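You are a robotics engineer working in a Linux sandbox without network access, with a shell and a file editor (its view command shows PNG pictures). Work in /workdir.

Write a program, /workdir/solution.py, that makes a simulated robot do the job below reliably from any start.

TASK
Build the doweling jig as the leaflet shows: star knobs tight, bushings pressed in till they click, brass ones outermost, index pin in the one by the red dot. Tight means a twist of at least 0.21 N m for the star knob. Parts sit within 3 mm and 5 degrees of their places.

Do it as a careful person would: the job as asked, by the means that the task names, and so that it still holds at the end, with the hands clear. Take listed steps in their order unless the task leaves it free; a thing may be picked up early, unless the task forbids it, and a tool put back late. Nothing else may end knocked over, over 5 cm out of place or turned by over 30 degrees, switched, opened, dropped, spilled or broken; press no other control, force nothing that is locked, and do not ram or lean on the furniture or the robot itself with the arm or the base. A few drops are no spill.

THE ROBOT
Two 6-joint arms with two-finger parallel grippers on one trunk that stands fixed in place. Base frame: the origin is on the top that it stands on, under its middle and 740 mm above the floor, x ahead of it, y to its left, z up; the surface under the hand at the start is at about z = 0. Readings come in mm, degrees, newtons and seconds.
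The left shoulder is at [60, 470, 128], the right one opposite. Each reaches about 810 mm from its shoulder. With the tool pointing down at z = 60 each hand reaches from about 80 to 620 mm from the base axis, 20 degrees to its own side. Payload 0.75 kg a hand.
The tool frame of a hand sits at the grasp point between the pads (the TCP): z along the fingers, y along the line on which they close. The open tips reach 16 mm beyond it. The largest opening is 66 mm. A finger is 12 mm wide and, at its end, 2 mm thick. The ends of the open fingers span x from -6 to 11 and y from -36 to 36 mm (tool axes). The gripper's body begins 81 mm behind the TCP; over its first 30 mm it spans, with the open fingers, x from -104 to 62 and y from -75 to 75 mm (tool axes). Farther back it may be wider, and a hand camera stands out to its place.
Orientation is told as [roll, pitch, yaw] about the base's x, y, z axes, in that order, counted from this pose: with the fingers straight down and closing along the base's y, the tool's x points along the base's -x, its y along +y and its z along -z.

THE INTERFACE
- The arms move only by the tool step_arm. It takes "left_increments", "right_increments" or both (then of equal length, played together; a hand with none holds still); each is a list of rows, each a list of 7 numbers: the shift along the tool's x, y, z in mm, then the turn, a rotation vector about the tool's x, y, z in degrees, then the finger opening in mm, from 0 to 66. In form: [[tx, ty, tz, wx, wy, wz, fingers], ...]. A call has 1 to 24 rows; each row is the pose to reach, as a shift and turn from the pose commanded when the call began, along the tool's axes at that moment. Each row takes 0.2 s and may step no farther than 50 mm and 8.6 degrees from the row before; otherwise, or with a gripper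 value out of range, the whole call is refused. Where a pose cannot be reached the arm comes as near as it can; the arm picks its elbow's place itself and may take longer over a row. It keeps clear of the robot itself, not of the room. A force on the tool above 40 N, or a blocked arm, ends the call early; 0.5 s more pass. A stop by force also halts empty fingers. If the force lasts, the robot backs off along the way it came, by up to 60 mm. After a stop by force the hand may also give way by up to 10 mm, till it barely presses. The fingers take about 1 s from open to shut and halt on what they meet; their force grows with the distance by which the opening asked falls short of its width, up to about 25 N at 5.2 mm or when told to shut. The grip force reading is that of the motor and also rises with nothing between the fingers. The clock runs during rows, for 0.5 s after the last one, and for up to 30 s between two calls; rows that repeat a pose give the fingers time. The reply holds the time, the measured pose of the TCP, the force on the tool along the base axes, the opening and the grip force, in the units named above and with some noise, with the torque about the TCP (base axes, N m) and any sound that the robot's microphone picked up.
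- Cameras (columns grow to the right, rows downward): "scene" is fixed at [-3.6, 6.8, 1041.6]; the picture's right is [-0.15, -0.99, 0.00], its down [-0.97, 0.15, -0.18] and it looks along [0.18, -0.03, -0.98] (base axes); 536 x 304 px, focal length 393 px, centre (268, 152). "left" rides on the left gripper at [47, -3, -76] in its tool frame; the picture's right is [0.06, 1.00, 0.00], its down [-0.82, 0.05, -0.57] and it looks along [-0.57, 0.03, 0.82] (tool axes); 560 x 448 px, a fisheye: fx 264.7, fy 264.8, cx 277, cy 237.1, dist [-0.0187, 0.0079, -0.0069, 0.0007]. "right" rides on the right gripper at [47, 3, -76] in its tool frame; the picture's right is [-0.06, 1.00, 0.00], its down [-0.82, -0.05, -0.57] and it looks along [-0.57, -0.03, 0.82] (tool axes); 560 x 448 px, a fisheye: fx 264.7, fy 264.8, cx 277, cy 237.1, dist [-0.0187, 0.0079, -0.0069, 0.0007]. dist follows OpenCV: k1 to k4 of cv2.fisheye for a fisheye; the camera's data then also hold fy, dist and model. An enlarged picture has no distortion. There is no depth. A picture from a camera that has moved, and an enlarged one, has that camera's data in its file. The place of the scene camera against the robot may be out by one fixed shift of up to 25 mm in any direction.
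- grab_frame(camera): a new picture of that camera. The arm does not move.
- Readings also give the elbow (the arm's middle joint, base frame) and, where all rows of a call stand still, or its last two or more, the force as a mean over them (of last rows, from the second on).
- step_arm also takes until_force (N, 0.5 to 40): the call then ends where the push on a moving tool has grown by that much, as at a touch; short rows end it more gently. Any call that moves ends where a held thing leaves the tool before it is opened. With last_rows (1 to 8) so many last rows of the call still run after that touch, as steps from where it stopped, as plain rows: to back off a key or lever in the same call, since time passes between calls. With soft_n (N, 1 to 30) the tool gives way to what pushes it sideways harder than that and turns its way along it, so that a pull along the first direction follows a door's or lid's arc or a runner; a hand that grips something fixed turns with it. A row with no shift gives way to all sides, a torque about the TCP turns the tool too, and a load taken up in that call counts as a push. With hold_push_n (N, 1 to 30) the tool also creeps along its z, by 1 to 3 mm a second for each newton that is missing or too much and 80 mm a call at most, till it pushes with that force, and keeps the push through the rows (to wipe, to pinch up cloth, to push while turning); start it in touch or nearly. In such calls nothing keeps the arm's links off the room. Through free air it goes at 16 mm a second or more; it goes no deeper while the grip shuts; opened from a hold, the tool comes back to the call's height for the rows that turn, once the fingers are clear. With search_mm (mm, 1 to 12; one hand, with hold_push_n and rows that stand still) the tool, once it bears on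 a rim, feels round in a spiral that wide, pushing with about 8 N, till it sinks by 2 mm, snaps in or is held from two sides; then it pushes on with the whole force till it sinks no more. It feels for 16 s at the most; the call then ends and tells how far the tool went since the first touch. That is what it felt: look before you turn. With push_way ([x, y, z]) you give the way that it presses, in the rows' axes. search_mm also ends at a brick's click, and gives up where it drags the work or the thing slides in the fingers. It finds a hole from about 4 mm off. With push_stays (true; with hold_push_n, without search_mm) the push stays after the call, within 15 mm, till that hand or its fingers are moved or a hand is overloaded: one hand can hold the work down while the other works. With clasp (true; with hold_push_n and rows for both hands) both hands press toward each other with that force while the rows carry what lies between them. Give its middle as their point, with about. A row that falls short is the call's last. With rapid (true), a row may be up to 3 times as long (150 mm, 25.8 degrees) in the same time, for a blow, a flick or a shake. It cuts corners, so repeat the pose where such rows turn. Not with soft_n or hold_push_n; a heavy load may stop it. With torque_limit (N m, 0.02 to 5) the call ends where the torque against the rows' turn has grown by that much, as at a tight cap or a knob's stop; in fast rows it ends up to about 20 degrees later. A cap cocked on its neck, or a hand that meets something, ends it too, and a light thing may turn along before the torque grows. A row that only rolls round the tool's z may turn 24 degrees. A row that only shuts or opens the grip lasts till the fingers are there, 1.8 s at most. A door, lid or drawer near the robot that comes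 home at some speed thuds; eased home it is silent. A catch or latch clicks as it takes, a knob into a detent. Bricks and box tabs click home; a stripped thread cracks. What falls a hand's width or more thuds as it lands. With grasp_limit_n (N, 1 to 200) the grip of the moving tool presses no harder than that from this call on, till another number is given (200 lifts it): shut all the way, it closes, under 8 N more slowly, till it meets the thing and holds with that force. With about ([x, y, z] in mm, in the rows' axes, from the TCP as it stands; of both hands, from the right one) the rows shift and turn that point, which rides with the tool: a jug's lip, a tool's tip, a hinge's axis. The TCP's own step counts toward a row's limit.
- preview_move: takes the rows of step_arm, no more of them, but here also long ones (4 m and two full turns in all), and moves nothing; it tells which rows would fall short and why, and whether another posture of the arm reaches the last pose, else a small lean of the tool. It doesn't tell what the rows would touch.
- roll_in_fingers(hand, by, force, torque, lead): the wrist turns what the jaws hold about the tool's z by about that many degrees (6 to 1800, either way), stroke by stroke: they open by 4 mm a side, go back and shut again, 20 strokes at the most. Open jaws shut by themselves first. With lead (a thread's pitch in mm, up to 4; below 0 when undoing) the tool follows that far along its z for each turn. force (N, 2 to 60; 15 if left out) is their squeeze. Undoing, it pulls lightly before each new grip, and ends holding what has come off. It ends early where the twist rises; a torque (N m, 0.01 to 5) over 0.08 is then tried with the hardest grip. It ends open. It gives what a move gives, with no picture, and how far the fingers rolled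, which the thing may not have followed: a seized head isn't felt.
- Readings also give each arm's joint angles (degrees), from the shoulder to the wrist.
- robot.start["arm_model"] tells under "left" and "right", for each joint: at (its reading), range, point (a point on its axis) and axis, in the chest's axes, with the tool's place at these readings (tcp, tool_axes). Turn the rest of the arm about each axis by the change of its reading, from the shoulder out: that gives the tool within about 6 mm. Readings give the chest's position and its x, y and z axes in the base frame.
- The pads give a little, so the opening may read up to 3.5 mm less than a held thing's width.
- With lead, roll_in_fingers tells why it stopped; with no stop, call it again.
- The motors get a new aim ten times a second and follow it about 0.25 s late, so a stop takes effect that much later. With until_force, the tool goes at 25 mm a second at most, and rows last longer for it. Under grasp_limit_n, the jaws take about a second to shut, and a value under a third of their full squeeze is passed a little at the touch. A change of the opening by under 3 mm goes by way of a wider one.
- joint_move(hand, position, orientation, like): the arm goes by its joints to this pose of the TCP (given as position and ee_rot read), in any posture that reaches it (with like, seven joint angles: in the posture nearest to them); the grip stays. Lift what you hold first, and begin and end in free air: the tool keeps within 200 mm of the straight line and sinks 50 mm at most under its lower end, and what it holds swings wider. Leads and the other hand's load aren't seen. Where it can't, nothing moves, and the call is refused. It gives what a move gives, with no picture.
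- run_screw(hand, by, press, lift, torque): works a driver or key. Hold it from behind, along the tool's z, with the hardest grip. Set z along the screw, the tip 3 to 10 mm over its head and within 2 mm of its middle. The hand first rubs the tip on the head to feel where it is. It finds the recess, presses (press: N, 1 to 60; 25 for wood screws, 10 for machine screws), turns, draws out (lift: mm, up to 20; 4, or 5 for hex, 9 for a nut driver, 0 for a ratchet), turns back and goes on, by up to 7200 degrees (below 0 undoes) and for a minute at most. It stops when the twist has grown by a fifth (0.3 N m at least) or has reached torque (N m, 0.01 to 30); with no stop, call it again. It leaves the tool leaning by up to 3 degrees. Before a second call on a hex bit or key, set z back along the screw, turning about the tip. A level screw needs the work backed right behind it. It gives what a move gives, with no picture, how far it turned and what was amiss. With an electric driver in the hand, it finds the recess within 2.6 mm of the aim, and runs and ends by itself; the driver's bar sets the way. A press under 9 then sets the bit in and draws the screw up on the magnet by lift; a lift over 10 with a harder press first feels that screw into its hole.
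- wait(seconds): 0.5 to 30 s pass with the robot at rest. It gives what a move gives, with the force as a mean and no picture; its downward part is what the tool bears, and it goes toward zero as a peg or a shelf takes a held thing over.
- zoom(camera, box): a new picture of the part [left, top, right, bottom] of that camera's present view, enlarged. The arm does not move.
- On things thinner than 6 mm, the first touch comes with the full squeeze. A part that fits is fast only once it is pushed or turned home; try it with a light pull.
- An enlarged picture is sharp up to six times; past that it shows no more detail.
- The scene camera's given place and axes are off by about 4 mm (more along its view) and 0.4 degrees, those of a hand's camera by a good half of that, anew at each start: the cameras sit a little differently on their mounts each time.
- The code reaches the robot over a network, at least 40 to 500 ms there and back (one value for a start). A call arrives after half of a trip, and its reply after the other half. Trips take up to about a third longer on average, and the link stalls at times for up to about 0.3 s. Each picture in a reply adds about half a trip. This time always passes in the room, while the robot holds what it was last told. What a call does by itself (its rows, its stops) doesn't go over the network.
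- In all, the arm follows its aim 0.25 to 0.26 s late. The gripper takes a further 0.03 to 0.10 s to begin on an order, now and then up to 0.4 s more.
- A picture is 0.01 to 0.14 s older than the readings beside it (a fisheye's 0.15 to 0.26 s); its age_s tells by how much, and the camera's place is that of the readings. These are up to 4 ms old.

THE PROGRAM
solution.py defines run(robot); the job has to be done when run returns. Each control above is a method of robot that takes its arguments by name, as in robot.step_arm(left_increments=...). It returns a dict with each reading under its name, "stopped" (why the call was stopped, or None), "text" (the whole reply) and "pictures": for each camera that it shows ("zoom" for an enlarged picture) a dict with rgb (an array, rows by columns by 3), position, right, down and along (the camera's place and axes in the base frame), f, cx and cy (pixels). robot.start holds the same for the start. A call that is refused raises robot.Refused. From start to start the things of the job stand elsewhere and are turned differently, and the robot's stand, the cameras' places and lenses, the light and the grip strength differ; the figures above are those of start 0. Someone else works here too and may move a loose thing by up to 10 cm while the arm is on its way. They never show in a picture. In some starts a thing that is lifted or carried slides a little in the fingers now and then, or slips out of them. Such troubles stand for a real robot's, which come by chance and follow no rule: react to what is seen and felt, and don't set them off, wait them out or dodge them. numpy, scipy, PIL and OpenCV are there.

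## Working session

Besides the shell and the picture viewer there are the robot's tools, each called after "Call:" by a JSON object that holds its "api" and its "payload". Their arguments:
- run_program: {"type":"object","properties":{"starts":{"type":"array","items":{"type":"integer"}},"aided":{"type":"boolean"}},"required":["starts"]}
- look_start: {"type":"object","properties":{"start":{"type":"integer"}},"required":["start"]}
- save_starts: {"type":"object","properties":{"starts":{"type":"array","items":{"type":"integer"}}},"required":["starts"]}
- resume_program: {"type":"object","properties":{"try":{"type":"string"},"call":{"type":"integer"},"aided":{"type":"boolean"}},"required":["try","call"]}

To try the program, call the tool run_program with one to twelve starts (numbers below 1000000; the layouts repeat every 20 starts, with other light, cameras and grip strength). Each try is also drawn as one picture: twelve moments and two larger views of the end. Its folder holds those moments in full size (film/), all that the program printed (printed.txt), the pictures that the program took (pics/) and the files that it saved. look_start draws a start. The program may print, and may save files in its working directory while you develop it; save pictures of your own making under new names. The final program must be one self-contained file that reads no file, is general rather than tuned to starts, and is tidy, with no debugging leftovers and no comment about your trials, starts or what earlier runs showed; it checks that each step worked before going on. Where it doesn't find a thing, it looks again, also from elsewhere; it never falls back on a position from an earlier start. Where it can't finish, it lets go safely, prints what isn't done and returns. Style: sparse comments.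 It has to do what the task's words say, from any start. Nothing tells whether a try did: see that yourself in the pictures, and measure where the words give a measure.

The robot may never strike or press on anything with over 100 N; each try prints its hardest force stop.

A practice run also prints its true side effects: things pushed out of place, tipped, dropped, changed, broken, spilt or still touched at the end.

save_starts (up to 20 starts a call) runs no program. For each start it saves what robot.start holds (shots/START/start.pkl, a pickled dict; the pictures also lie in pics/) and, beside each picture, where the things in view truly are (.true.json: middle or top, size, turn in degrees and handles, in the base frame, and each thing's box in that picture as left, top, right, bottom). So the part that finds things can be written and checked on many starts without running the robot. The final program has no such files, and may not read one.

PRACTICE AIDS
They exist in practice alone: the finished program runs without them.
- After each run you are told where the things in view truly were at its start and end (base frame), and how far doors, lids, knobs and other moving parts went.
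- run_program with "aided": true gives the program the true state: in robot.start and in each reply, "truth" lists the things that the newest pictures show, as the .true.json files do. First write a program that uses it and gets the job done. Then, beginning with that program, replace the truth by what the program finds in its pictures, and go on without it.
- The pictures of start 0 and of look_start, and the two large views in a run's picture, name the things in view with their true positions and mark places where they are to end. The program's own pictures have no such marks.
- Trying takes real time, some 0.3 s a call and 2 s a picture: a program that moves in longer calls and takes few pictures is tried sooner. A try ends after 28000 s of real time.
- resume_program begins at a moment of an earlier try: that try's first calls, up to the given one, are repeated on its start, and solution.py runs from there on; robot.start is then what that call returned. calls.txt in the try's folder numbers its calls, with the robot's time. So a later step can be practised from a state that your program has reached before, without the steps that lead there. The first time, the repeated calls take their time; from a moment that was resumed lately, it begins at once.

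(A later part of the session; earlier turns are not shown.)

View /workdir/view/a.png

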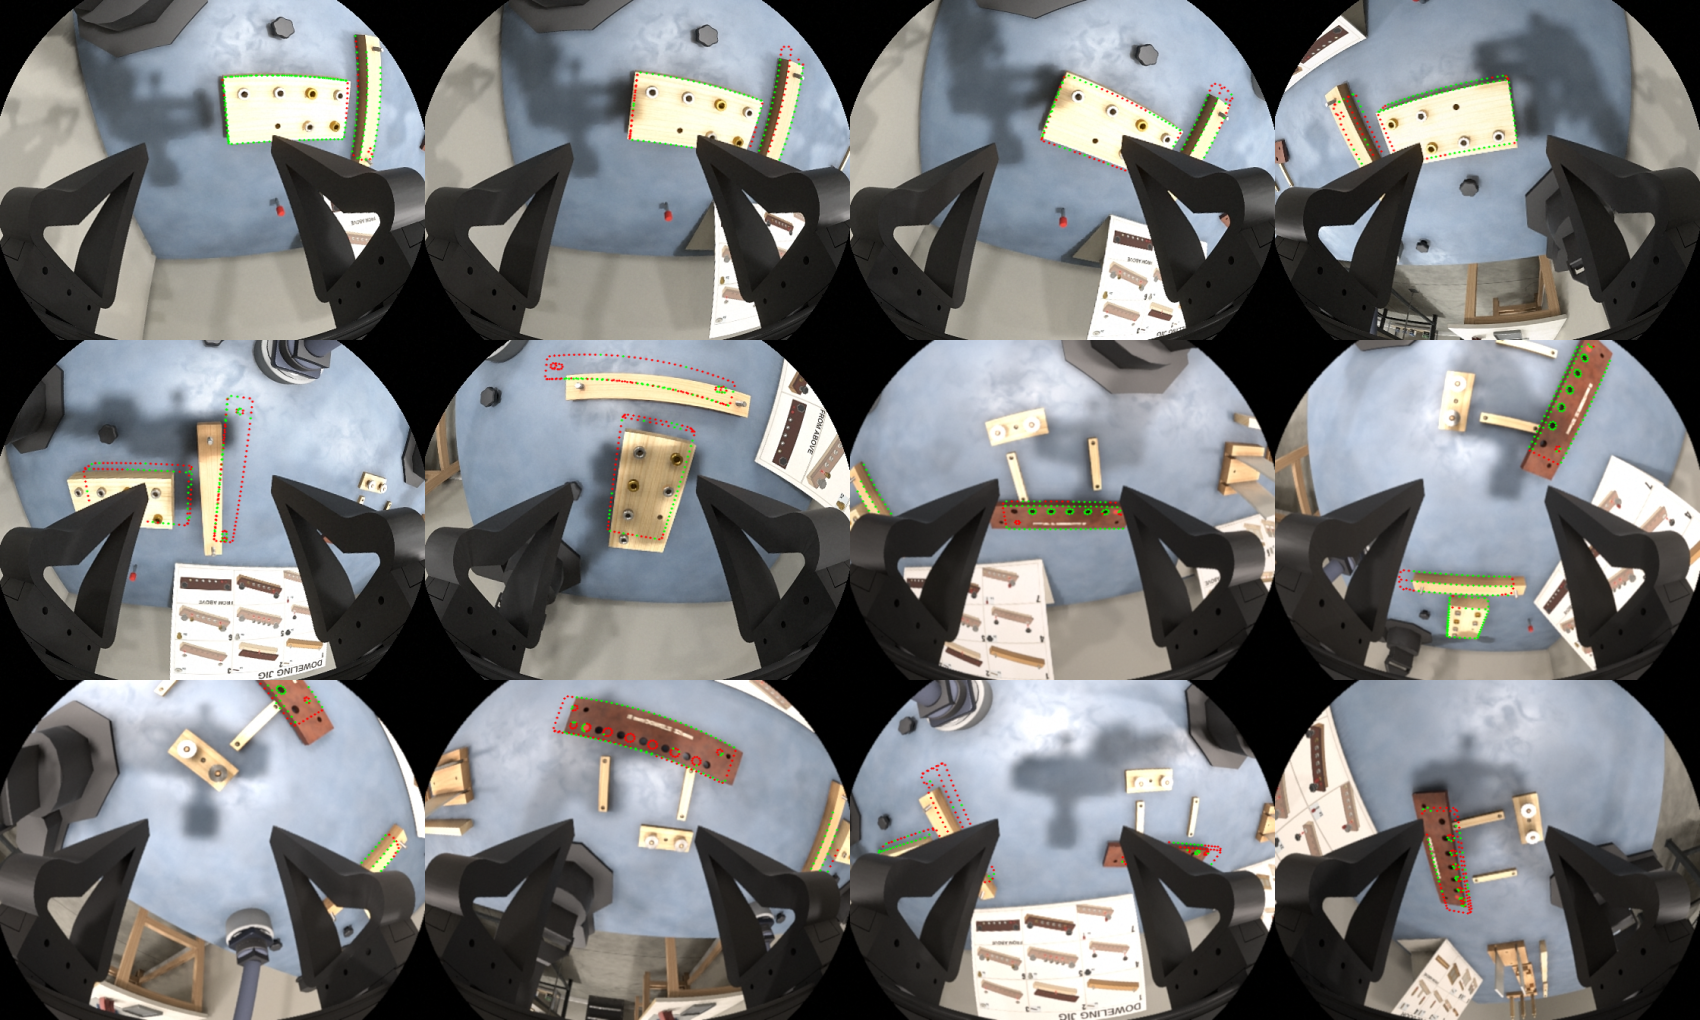

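```bash
cd /workdir; ls; wc -l src/*.py *.py; cat src/a_geom.py src/b_shapes.py
```

```text
batch.py
build.py
calib1.py
data.py
det1.py
det2.py
dev.py
devtail.py
dims.py
exp1.py
exp2.py
exp3.py
exp4.py
exp5.py
exp6.py
exp7.py
exphelp.py
fing.py
fitdev.py
geo.py
kin.py
lag.py
lag2.py
lag3.py
lag4.py
mosaic.py
pics
pnp.pkl
pnp_all.py
replay.py
runs
shots
solution.py
src
src_v1
start0
tile.py
view
wide.pkl
wide.py
    91 src/a_geom.py
   209 src/b_shapes.py
   174 src/c_view.py
   130 src/d_belief.py
   214 src/e_arm.py
    99 src/f_cell.py
    96 src/g_search.py
    42 batch.py
     5 build.py
    25 calib1.py
    12 data.py
    50 det1.py
    39 det2.py
    19 dev.py
    80 devtail.py
    48 dims.py
    81 exp1.py
    25 exp2.py
    27 exp3.py
    24 exp4.py
     9 exp5.py
    25 exp6.py
    10 exp7.py
    44 exphelp.py
    22 fing.py
   103 fitdev.py
    68 geo.py
    51 kin.py
    19 lag.py
    11 lag2.py
    30 lag3.py
    15 lag4.py
    11 mosaic.py
    18 pnp_all.py
    22 replay.py
   884 solution.py
    14 tile.py
    26 wide.py
  2872 total
"""Builds the doweling jig: plate, washers, star knobs, bushings, index pin."""
from dataclasses import dataclass
from itertools import product

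import cv2
import numpy as np
from scipy import ndimage
from scipy.spatial.transform import Rotation

UP = np.array([0.0, 0.0, 1.0])
TOOL_DOWN = np.diag([-1.0, 1.0, -1.0])
DEG = np.pi / 180


# ---------------------------------------------------------------- poses

def pose(p=(0, 0, 0), R=None):
    T = np.eye(4)
    T[:3, 3] = p
    if R is not None:
        T[:3, :3] = R
    return T


def inv(T):
    return pose(-T[:3, :3].T @ T[:3, 3], T[:3, :3].T)


def apply(T, X):
    return np.asarray(X, float) @ T[:3, :3].T + T[:3, 3]


def turn(v):
    return cv2.Rodrigues(np.asarray(v, float))[0]


def turn_of(R):
    return Rotation.from_matrix(R).as_rotvec()


def yawed(deg):
    return turn([0, 0, deg * DEG])


def yaw_of(T):
    return np.arctan2(T[1, 0], T[0, 0]) / DEG


def tilt_of(T):
    return np.arccos(np.clip(T[2, 2], -1, 1)) / DEG


def flat(x, y, z, yaw=0.0):
    return pose([x, y, z], yawed(yaw))


def raised(T, mm):
    return pose([0, 0, mm]) @ T


def nudge(d):
    return pose(d[:3], turn(d[3:]))


def gap(A, B):
    """The shift and turn that lead from A to B, in A's axes."""
    D = inv(A) @ B
    return np.r_[D[:3, 3], turn_of(D[:3, :3])]


def wrap(deg, period=360):
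    return (deg + period / 2) % period - period / 2


def unit(v):
    v = np.asarray(v, float)
    return v / np.maximum(np.linalg.norm(v, axis=-1, keepdims=True), 1e-12)


def skew(v):
    return np.array([[0, -v[2], v[1]], [v[2], 0, -v[0]], [-v[1], v[0], 0.0]])


def align(a, b):
    """The least turn that takes direction a to direction b."""
    axis = np.cross(unit(a), unit(b))
    return turn(unit(axis) * np.arctan2(np.linalg.norm(axis), unit(a) @ unit(b)))


def apart(A, B):
    return np.linalg.norm((A - B)[:2, 3])


# ---------------------------------------------------------------- shapes

class Shape:
    """Edges to look for and solids that hide them or stand in the way, in a part's own frame."""

    def __init__(self):
        self.lines, self.loops, self.barrels = [], [], []
        self.boxes, self.drums = [], []

    def solid(self, lo, hi, at=np.eye(4)):
        self.boxes.append((np.array(lo, float), np.array(hi, float), inv(at)))
        return self

    def box(self, lx, ly, z0, z1):
        corners = [(-lx / 2, -ly / 2), (lx / 2, -ly / 2), (lx / 2, ly / 2), (-lx / 2, ly / 2)]
        for a, b in zip(corners, corners[1:] + corners[:1]):
            self.lines += [((*a, z1), (*b, z1)), ((*a, z0), (*b, z0)), ((*a, z0), (*a, z1))]
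        return self.solid((*corners[0], z0), (*corners[2], z1))

    def drum(self, x, y, r, z0, z1):
        self.drums.append((np.array([x, y], float), r, z0, z1))
        return self

    def rim(self, x, y, z, r, lobes=0.0, smooth=False):
        """A level ring; a smooth one shows only where it is the outline."""
        self.loops.append((np.array([x, y, z], float), r, lobes, smooth))
        return self

    def lathe(self, x, y, profile, smooth=()):
        """A turned part, given as (radius, height) from its foot up."""
        for r, z in profile:
            self.rim(x, y, z, r, smooth=z in smooth)
        for (r0, z0), (r1, z1) in zip(profile, profile[1:]):
            if z1 > z0:
                self.drum(x, y, min(r0, r1), z0, z1)
            if r0 == r1:
                self.barrels.append((np.array([x, y], float), r0, z0, z1))
        return self

    def edges(self, eye, step):
        """Points and tangents about `step` mm apart, as seen from `eye`."""
        lines = list(self.lines)
        for c, r, z0, z1 in self.barrels:
            d = eye[:2] - c
            if np.linalg.norm(d) > r > step / 5:
                half = np.arccos(r / np.linalg.norm(d))
                for a in np.arctan2(d[1], d[0]) + np.array([-half, half]):
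                    p = c + r * np.array([np.cos(a), np.sin(a)])
                    lines.append(((*p, z0), (*p, z1)))
        X, T = [np.zeros((0, 3))], [np.zeros((0, 3))]
        for a, b in lines:
            a, b = np.array(a, float), np.array(b, float)
            n = max(1, int(np.linalg.norm(b - a) / step))
            X.append(a + (np.arange(n)[:, None] + 0.5) / n * (b - a))
            T.append(np.tile(unit(b - a), (n, 1)))
        for c, r, lobes, smooth in self.loops:
            a = np.linspace(0, 2 * np.pi, max(int(14 * min(r / step, 1)), int(2 * np.pi * r / step)), endpoint=False)
            a = a[:len(a) * (len(a) > 5)]
            if smooth:
                a = a[np.c_[np.cos(a), np.sin(a)] @ (eye - c)[:2] < r]
            out, along = np.c_[np.cos(a), np.sin(a), 0 * a], np.c_[-np.sin(a), np.cos(a), 0 * a]
            radius = (r + lobes * np.cos(6 * a))[:, None]
            X.append(c + radius * out)
            T.append(unit(radius * along - (6 * lobes * np.sin(6 * a))[:, None] * out))
        return np.vstack(X), np.vstack(T)

    def cloud(self):
        """Points that mark out the shape."""
        rims = [c + r * yawed(a)[0] for c, r, _, _ in self.loops for a in range(0, 360, 60 if r > 7 else 120)]
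        feet = [(*c, z0) for c, _, z0, _ in self.drums]
        edges = [p for a, b in self.lines for p in np.linspace(a, b, int(np.linalg.norm(np.subtract(a, b)) / 22) + 1)]
        return np.array(rims + feet + edges)

    def hides(self, eye, X, slack=0.15):
        """Which of the points X lie behind this shape's solids."""
        d = X - eye + 1e-9
        hidden = np.zeros(len(X), bool)
        for lo, hi, T in self.boxes:
            t0, t1 = ((side - apply(T, eye)) / (d @ T[:3, :3].T) for side in (lo + slack, hi - slack))
            enter, leave = np.minimum(t0, t1).max(1), np.maximum(t0, t1).min(1)
            hidden |= (enter < leave) & (enter < 1) & (leave > 0)
        for c, r, z0, z1 in self.drums:
            o = eye[:2] - c
            a, b = (d[:, :2] ** 2).sum(1), d[:, :2] @ o
            root = np.sqrt(np.maximum(b * b - a * (o @ o - (r - slack) ** 2), 0))
            t0, t1 = (z0 + slack - eye[2]) / d[:, 2], (z1 - slack - eye[2]) / d[:, 2]
            enter = np.maximum((-b - root) / a, np.minimum(t0, t1))
            leave = np.minimum((-b + root) / a, np.maximum(t0, t1))
            hidden |= (enter < leave) & (enter < 1) & (leave > 0)
        return hidden

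    def distance(self, X):
        """How far the points X lie outside the solids."""
        beyond = [np.maximum(lo - apply(T, X), apply(T, X) - hi) for lo, hi, T in self.boxes]
        beyond += [np.stack([np.linalg.norm(X[..., :2] - c, axis=-1) - r,
                             np.maximum(z0 - X[..., 2], X[..., 2] - z1)], -1) for c, r, z0, z1 in self.drums]
        return np.min([np.linalg.norm(np.maximum(b, 0), axis=-1) + np.minimum(b.max(-1), 0) for b in beyond], 0)


# A part's frame sits in the middle of its top face (the fence's: of its wood).
FENCE_H, STUD_H, STUD_X = 30.0, 22.5, 108.0
PLATE_H, STUD_Y, SEAT_Y, DOT_X = 12.0, 11.0, -16.5, -100.0
STEEL_X, BRASS_X = (-16.0, 16.0, -48.0, 48.0), (80.0, -80.0)
HEAD_H, PIN_HEAD_H, PITCH = 9.0, 18.0, 1.25
PEGS_X, PEG_TOP = (-25.0, 25.0), 26.0
POCKETS = list(product((-75.0, -25.0, 25.0, 75.0), (-26.0, 26.0)))
TIP_Z, TIP_X = 16.0, (9.1, -0.9)


@dataclass(eq=False)
class Kind:
    """A sort of part: its height, its symmetry in degrees (0: round) and how it is gripped."""
    name: str
    shape: Shape
    height: float
    period: float = 0.0
    width: float = 0.0
    depth: float = 0.0
    draw: float = 8.0


def fence_shape():
    shape = Shape().box(259.8, 35.8, 1 - FENCE_H, 0)
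    for x in (-STUD_X, STUD_X):
        shape.lathe(x, 0, [(3.95, 0), (3.95, STUD_H - 1), (3.05, STUD_H)])
    return shape


def plate_shape():
    shape = Shape().box(260, 58, -PLATE_H, 0).rim(DOT_X, SEAT_Y, 0, 5)
    for x in (-STUD_X, STUD_X):
        shape.rim(x, STUD_Y, 0, 4.3)
    for x in STEEL_X + BRASS_X:
        shape.rim(x, SEAT_Y, 0, 6.1)
    return shape


def knob_shape():
    shape = Shape().rim(0, 0, 0, 14.3, 1.08).rim(0, 0, -1.5, 16, 1.17, True).rim(0, 0, -11.4, 16, 1.17)
    return shape.drum(0, 0, 14.7, -11.4, -1.5).drum(0, 0, 13.2, -11.4, 0).drum(0, 0, 9, -24, -11.4)


def bushing_shape():
    profile = [(5.3, -21), (6, -20), (6, -HEAD_H), (8.5, -HEAD_H), (8.5, -0.8), (7.7, 0)]
    return Shape().lathe(0, 0, profile).rim(0, 0, 0, 5.0)


def pin_shape():
    profile = [(2.9, -47), (3.95, -46.2), (3.95, -PIN_HEAD_H), (7.5, 1 - PIN_HEAD_H), (7.5, -2.1), (6, 0)]
    return Shape().lathe(0, 0, profile, smooth=[-2.1])


def washer_shape():
    return Shape().lathe(0, 0, [(12, -3.7), (12, -0.4), (11.6, 0)], smooth=[-0.4]).rim(0, 0, 0, 4.38)


FENCE = Kind("fence", fence_shape(), FENCE_H, 180, 36, 20)
PLATE = Kind("plate", plate_shape(), PLATE_H, 360, 58, 10, draw=25)
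WASHER = Kind("washer", washer_shape(), 4, 0, 24, 5)
KNOB = Kind("star knob", knob_shape(), 24, 60, 30, 16)
BUSHING = Kind("bushing", bushing_shape(), 21, 0, 17, 7, draw=17)
PIN = Kind("index pin", pin_shape(), 47, 0, 15, 13, draw=36)
BLOCK = Kind("bushing block", Shape().box(200, 100, -35.5, 0), 36, 180)

# The leaflet leans back from its frame, which sits in the middle of its front edge.
SLOPE = pose(R=turn([0, 22 * DEG, 0]))
LEAFLET = Shape().solid((0, -210, 0), (60, 210, 286), SLOPE).solid((110, -210, 0), (193, 210, 120))
POLE = Shape().drum(0, 0, 48, 0, 55).drum(-4, 0, 36, 0, 115).solid((-90, -20, 110), (10, 20, 420))
ARM_BASE = Shape().drum(0, 0, 108, 0, 22).drum(0, 0, 68, 0, 150).solid((-200, -60, 0), (0, 60, 60))


def finger_lines(opening, side):
    """The outline of a fingertip as its own hand's camera sees it: flank, end, inner edge."""
    y = side * opening / 2
    front, back = np.array([TIP_X[0], y, TIP_Z]), np.array([TIP_X[1], y, TIP_Z])
    heel = front + [0, side * 1.9, 0]
    flank, inner = np.array([0.197, side * 0.444, -1]), np.array([-0.349, side * 0.097, -1])
    return [(heel + 22 * flank, heel + 1.5 * flank), (front - [0.7, 0, 0], back + [0.7, 0, 0]),
            (back + 1.5 * inner, back + 35 * inner)]


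def finger_shape(opening):
    shape = Shape()
    shape.lines = finger_lines(opening, -1) + finger_lines(opening, 1)
    return shape


def behind_fingers(eye, X, opening):
    """Which points, in the tool's frame, the fingers cover."""
    rays = unit(X - eye)
    hidden = np.zeros(len(X), bool)
    for side in (-1, 1):
        inside = np.array([3, side * (opening / 2 + 3), 0]) - eye
        normals = [unit(np.cross(a - eye, b - eye)) for a, b in finger_lines(opening, side)]
        flank, end, inner = (rays @ normal * np.sign(inside @ normal) > -0.006 for normal in normals)
        hidden |= (flank | (rays @ [-0.82, 0, -0.57] > 0.02)) & end & inner
    return hidden


def hand_cloud(opening):
    """Points on the fingers and on the gripper's body, in the tool's frame."""
    fingers = [(x, side * y, TIP_Z - s) for s in (0, 6, 13, 22, 34, 50, 70) for side in (-1, 1)
               for x in np.linspace(TIP_X[1] - 0.35 * min(s, 50), TIP_X[0] + 0.2 * s, 3)
               for y in (opening / 2, opening / 2 + 2 + 0.45 * min(s, 60))]
    body = [(x, y, z) for x in np.linspace(-104, 62, 8) for y in np.linspace(-75, 75, 7) for z in (-81, -125)
            if x in (-104, 62) or abs(y) == 75]
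    return np.array(fingers + body + [(60, 0, -70)])
```

```bash
cd /workdir; cat src/c_view.py src/d_belief.py
```

```text
# ---------------------------------------------------------------- pictures

class View:
    """One picture with its lens."""

    def __init__(self, picture):
        self.rgb = np.ascontiguousarray(picture["rgb"], dtype=np.uint8)
        self.h, self.w = self.rgb.shape[:2]
        U, _, Vt = np.linalg.svd(np.column_stack([picture[k] for k in ("right", "down", "along")]))
        self.stated = pose(picture["position"], U @ Vt)
        self.f = np.array([picture["f"], picture.get("fy", picture["f"])], float)
        self.c = np.array([picture["cx"], picture["cy"]], float) - 0.5
        self.dist = picture["dist"] if picture.get("model") == "fisheye" else None
        self.tones = np.sqrt(self.rgb.astype(np.float32) + 8)
        self._maps = None
        self.arm, self.q, self.opening, self.white = None, None, 0.0, np.ones(3)

    def bend(self, angle):
        a2, k = angle * angle, self.dist
        return 1 + a2 * (k[0] + a2 * (k[1] + a2 * (k[2] + a2 * k[3])))

    def project(self, X):
        if self.dist is None:
            return X[..., :2] / np.maximum(X[..., 2:], 1e-3) * self.f + self.c
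        r = np.maximum(np.hypot(X[..., 0], X[..., 1]), 1e-9)
        angle = np.minimum(np.arctan2(r, X[..., 2]), 1.5)
        return X[..., :2] * (angle * self.bend(angle) / r)[..., None] * self.f + self.c

    def rays(self, uv):
        m = (np.asarray(uv, float) - self.c) / self.f
        if self.dist is None:
            return unit(np.concatenate([m, np.ones_like(m[..., :1])], -1))
        r = np.maximum(np.linalg.norm(m, axis=-1), 1e-9)
        angle = r
        for _ in range(6):
            angle = r / self.bend(angle)
        return np.concatenate([m * (np.sin(angle) / r)[..., None], np.cos(angle)[..., None]], -1)

    def shows(self, uv, margin=4):
        inside = (uv > margin).all(-1) & (uv < [self.w - 1 - margin, self.h - 1 - margin]).all(-1)
        if self.dist is not None:
            inside &= np.linalg.norm(uv - self.c, axis=-1) < 1.02 * self.f[0]
        return inside

    def sample(self, image, uv):
        uv = uv.astype(np.float32)
        return cv2.remap(image, uv[..., 0], uv[..., 1], cv2.INTER_LINEAR, borderMode=cv2.BORDER_REPLICATE)

    def colours(self):
        """Brightness, yellowness and redness, with the camera's cast taken out."""
        rgb = cv2.GaussianBlur(self.rgb.astype(np.float32), (0, 0), 0.8)
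        burnt = np.clip((rgb.min(2, keepdims=True) - 215) / 35, 0, 1)
        r, g, b = np.moveaxis(rgb / self.white ** (1 - burnt), 2, 0).astype(np.float32)
        yellow = (g - b) / (g + b + 20)
        return (r + g + b) / 3, yellow, (r - g) / (r + g + 20) - np.maximum(yellow, 0)

    def edge_maps(self):
        """How surely each pixel lies on a sharp edge, for eight directions of its normal."""
        if self._maps is None:
            fine, soft = (cv2.GaussianBlur(self.tones, (0, 0), s) for s in (0.9, 3.5))
            gx, gy = (cv2.Sobel(fine - 0.7 * soft, cv2.CV_32F, *d, scale=1 / 8) for d in ((1, 0), (0, 1)))
            xx, xy, yy = (gx * gx).sum(2), (gx * gy).sum(2), (gy * gy).sum(2)
            size = np.sqrt(xx + yy)
            normal = np.arctan2(2 * xy, xx - yy)
            strength = size * size / (size * size + (2.5 * np.median(size) + 0.03) ** 2)
            strength *= size > 0.75 * cv2.dilate(size, np.ones((3, 3), np.uint8))
            self._maps = np.stack([strength * np.maximum(np.cos(normal - k * np.pi / 4), 0) ** 2
                                   for k in range(8)]).astype(np.float32)
        return self._maps

    def nearest_edges(self, uv, normal, reach):
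        """Offset, contrast and polarity of the best edge within `reach` pixels along each normal."""
        s = np.arange(-reach - 2, reach + 2.01, 0.5)
        along = normal[:, ::-1] * [-1, 1]
        grid = uv[:, None] + s[None, :, None] * normal[:, None]
        profile = sum(self.sample(self.tones, grid + k * along[:, None]) for k in (-1.2, 0, 1.2)) / 3
        slope = 2 * ndimage.gaussian_filter1d(profile, 1.4, axis=1, order=1, mode="nearest")
        size = np.linalg.norm(slope, axis=2)
        peak = (size[:, 1:-1] >= size[:, :-2]) & (size[:, 1:-1] > size[:, 2:]) & (abs(s[1:-1]) <= reach)
        merit = peak * size[:, 1:-1] / (size[:, 1:-1] + 0.5) * np.exp(-0.5 * (s[1:-1] / reach) ** 2)
        i, k = np.arange(len(uv)), merit.argmax(1) + 1
        a, b, c = size[i, k - 1], size[i, k], size[i, k + 1]
        offset = s[k] + 0.25 * np.clip((a - c) / np.minimum(a - 2 * b + c, -1e-9), -2, 2)
        return offset, b * (merit.max(1) > 0), np.sign(slope[i, k].sum(1))


class Outline:
    """A shape's visible edges in one view, for a guess of its pose in the camera's frame."""

    def __init__(self, view, shape, T, hidden, spacing=7.0):
        eye = inv(T)[:3, 3]
        X, along = shape.edges(eye, max(spacing * np.linalg.norm(eye) / view.f[0], 0.4))
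        inside = apply(T, X)
        keep = (inside[:, 2] > 10) & view.shows(view.project(inside)) & ~shape.hides(eye, X) & ~hidden(inside)
        keep &= np.linalg.norm(np.cross(unit(X - eye), along), axis=1) > 0.15
        self.X, inside = X[keep], inside[keep]
        self.uv = view.project(inside)
        t = unit(view.project(apply(T, self.X + 0.05 * along[keep])) - self.uv)
        self.normal = t[:, ::-1] * [1, -1]
        steps = np.diag([1e-2] * 3 + [1e-4] * 3)
        self.flow = np.stack([(view.project(apply(T @ nudge(d), self.X)) - self.uv) / d.sum() for d in steps], -1)
        self.J = np.einsum("ni,nij->nj", self.normal, self.flow)


def likely_poses(view, outline, T, cov, count):
    """Tries the outline at all places that `cov` allows and gives the best few."""
    pick = slice(None, None, max(1, len(outline.uv) // 150))
    uv, normal, flow = outline.uv[pick], outline.normal[pick], outline.flow[pick]
    root = np.linalg.cholesky(cov + 1e-12 * np.eye(6))
    _, sizes, modes = np.linalg.svd((flow @ root).reshape(-1, 6) / np.sqrt(len(uv)), full_matrices=False)
    cell = max(1.0, sizes[0] / 10, sizes[2] / 2, sizes[3] / 1.2)
    axes = [np.arange(-n, n + 1) * cell / s if n else np.zeros(1)
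            for s in sizes[:3] for n in [int(3 * s / cell)]]
    grid = np.stack(np.meshgrid(*axes, indexing="ij"), -1)
    moves = grid.reshape(-1, 3) @ modes[:3] @ root.T
    size = 2 * int(cell * 0.6) + 1
    maps = np.stack([cv2.dilate(m, np.ones((size, size), np.uint8)) for m in view.edge_maps()])
    maps -= maps.mean(0) * 0.8
    maps[:, [0, -1]] = maps[:, :, [0, -1]] = 0.1
    way = np.rint(np.arctan2(normal[:, 1], normal[:, 0]) / (np.pi / 8)).astype(int) % 8
    u = np.clip(np.rint(uv[:, 0] + moves @ flow[:, 0].T), 0, view.w - 1).astype(np.int32)
    v = np.clip(np.rint(uv[:, 1] + moves @ flow[:, 1].T), 0, view.h - 1).astype(np.int32)
    score = maps[way, v, u].mean(1).reshape(grid.shape[:3]) - 0.004 * (grid ** 2).sum(-1)
    peaks = np.flatnonzero(score == ndimage.maximum_filter(score, 3, mode="nearest"))
    peaks = peaks[np.argsort(-score.ravel()[peaks])][:count]
    peaks = peaks[score.ravel()[peaks] > score.max() - 0.15]
    return [T @ nudge(moves[i]) for i in peaks], max(2.5, 1.2 * cell + sizes[3] * 1.5)


class Fit:
    """A shape pulled onto the picture's edges, held back by what was known of its pose."""

    def __init__(self, view, shape, T, prior, cov, hidden, reach, expected):
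        self.T, self.quality, self.count, self.surprise, self.merit = T, 0.0, 0, 0.0, 0.0
        hold = np.zeros((7, 7))
        hold[:6, :6] = np.linalg.inv(cov + 1e-12 * np.eye(6))
        hold[6, 6] = 1 / 0.25 ** 2
        for reach in [r for r in reach * 0.65 ** np.arange(8) if r > 2] + [2.0, 2.0]:
            outline = Outline(view, shape, self.T, hidden)
            if len(outline.uv) < 12:
                return
            offset, contrast, polarity = view.nearest_edges(outline.uv, outline.normal, reach)
            # The seventh unknown is how far glare moves all edges toward their dark side.
            J = np.c_[outline.J, polarity]
            trust = np.clip((contrast - 0.05) / 0.3, 0, 1) * min(1, 60 / len(J)) / 0.4 ** 2
            back, d = np.r_[gap(self.T, prior), 0], np.zeros(7)
            for k in range(8):
                weight = trust / (1 + ((offset - J @ d) / max(0.6 * reach * 0.75 ** k, 0.7)) ** 2) ** 2
                H, b = J.T @ (weight[:, None] * J), J.T @ (weight * offset)
                d = np.linalg.solve(H + hold, b + hold @ back)
            self.T = self.T @ nudge(d[:6])
        b, glare = b - H[:, :6] @ d[:6], H[6, 6] + hold[6, 6]
        self.H = H[:6, :6] - np.outer(H[:6, 6], H[6, :6]) / glare
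        self.b = b[:6] - H[:6, 6] * b[6] / glare
        self.X, self.count = outline.X, len(J)
        self.met = (abs(offset - J @ d) < 0.9) * np.clip((contrast - 0.05) / 0.15, 0, 1)
        self.quality = self.met.mean()
        back = gap(self.T, prior)
        self.surprise = back @ hold[:6, :6] @ back
        self.merit = self.quality * min(1, self.count / expected) ** 0.5 - 0.003 * self.surprise

    def bears_out(self, least):
        return self.quality >= least and self.surprise < 30


def best_fit(view, shape, T, cov, hidden, spread=None):
    outline = Outline(view, shape, T, hidden)
    if len(outline.uv) < 12:
        return None
    poses, reach = likely_poses(view, outline, T, cov if spread is None else spread, 4)
    fits = [Fit(view, shape, start, T, cov, hidden, reach, len(outline.uv)) for start in poses]
    return max(fits, key=lambda fit: fit.merit)


# ---------------------------------------------------------------- what is known

SLOTS = 24


def doubt(mm, deg):
    return np.diag(np.r_[np.broadcast_to(mm, 3), np.broadcast_to(deg, 3) * DEG] ** 2)


def adjoint(T):
    A = np.zeros((6, 6))
    A[:3, :3] = A[3:, 3:] = T[:3, :3]
    A[:3, 3:] = skew(T[:3, 3]) @ T[:3, :3]
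    return A


class Frame:
    """A pose, with how it depends on the unknowns."""

    def __init__(self, T, J=None):
        self.T, self.J = T, np.zeros((6, 6 * SLOTS)) if J is None else J

    def __matmul__(self, other):
        other = other if isinstance(other, Frame) else Frame(other)
        return Frame(self.T @ other.T, adjoint(inv(other.T)) @ self.J + other.J)

    def inverse(self):
        return Frame(inv(self.T), -adjoint(self.T) @ self.J)


class Belief:
    """One Kalman filter over the arms' errors and the parts' poses."""

    def __init__(self):
        self.value, self.rows = {}, {}
        self.P = np.zeros((6 * SLOTS, 6 * SLOTS))

    def pick(self, key):
        return np.eye(6, 6 * SLOTS, self.rows[key].start)

    def frame(self, key):
        return Frame(self.value[key], self.pick(key))

    def set(self, key, frame, noise):
        frame = frame if isinstance(frame, Frame) else Frame(frame)
        rows = self.rows.setdefault(key, slice(6 * len(self.rows), 6 * len(self.rows) + 6))
        cross = frame.J @ self.P
        self.P[rows], self.P[:, rows] = cross, cross.T
        self.P[rows, rows] = cross @ frame.J.T + noise
        self.value[key] = frame.T

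    def loosen(self, key, noise):
        self.P[self.rows[key], self.rows[key]] += noise

    def fade(self, key, kept, noise):
        value = nudge(kept * gap(np.eye(4), self.value[key]))
        self.set(key, Frame(value, kept * self.pick(key)), (1 - kept * kept) * noise)

    def cov(self, frame):
        return frame.J @ self.P @ frame.J.T

    def observe(self, predict, T, H, b, noise):
        """Takes in a measured pose T with information H and gradient b."""
        before, dx = dict(self.value), np.zeros(len(self.P))
        for _ in range(3):
            frame = predict()
            gain = self.P @ frame.J.T @ np.linalg.inv(np.eye(6) + H @ (self.cov(frame) + noise))
            dx = gain @ (b + H @ (gap(frame.T, T) + frame.J @ dx))
            for key, value in before.items():
                d = dx[self.rows[key]]
                self.value[key] = value + d if value.ndim == 1 else value @ nudge(d)
        self.P -= gain @ H @ frame.J @ self.P
        self.P = (self.P + self.P.T) / 2


class Part:
    """A thing whose pose is kept against what carries it: the table, a hand or another part."""

    def __init__(self, belief, kind, name):
        self.belief, self.kind, self.shape, self.name = belief, kind, kind.shape, name
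        self.parent, self.known, self.last = None, False, None

    def frame(self):
        own = self.belief.frame(self)
        return self.parent.frame() @ own if self.parent else own

    @property
    def T(self):
        return self.frame().T

    @property
    def local(self):
        return self.belief.value[self]

    @property
    def root(self):
        """The part that has to move for this one to move."""
        return self.parent.root if isinstance(self.parent, Part) else self

    @property
    def placed(self):
        return self.known and self.root.known

    def cloud(self):
        return apply(self.T, self.shape.cloud())

    def put(self, parent, T, noise):
        self.parent, self.known = parent, True
        self.belief.set(self, T, noise)

    def hand_to(self, parent, noise):
        self.put(parent, parent.frame().inverse() @ self.frame() if parent else self.frame(), noise)

    def lose(self):
        if self.known:
            self.last = self.T
            self.hand_to(None, doubt(1, 1))
        self.known = False

    def loosen(self, mm, deg):
        self.belief.loosen(self, doubt(mm, deg))

    def rests(self):
        """Takes in that the part stands upright on the table."""
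        T = self.T
        level = pose([*T[:2, 3], self.kind.height], align(T[:3, 2], UP) @ T[:3, :3])
        H = np.diag([0, 0, 1 / 0.2 ** 2, 1 / (0.1 * DEG) ** 2, 1 / (0.1 * DEG) ** 2, 0])
        self.belief.observe(self.frame, level, H, np.zeros(6), 0)
```

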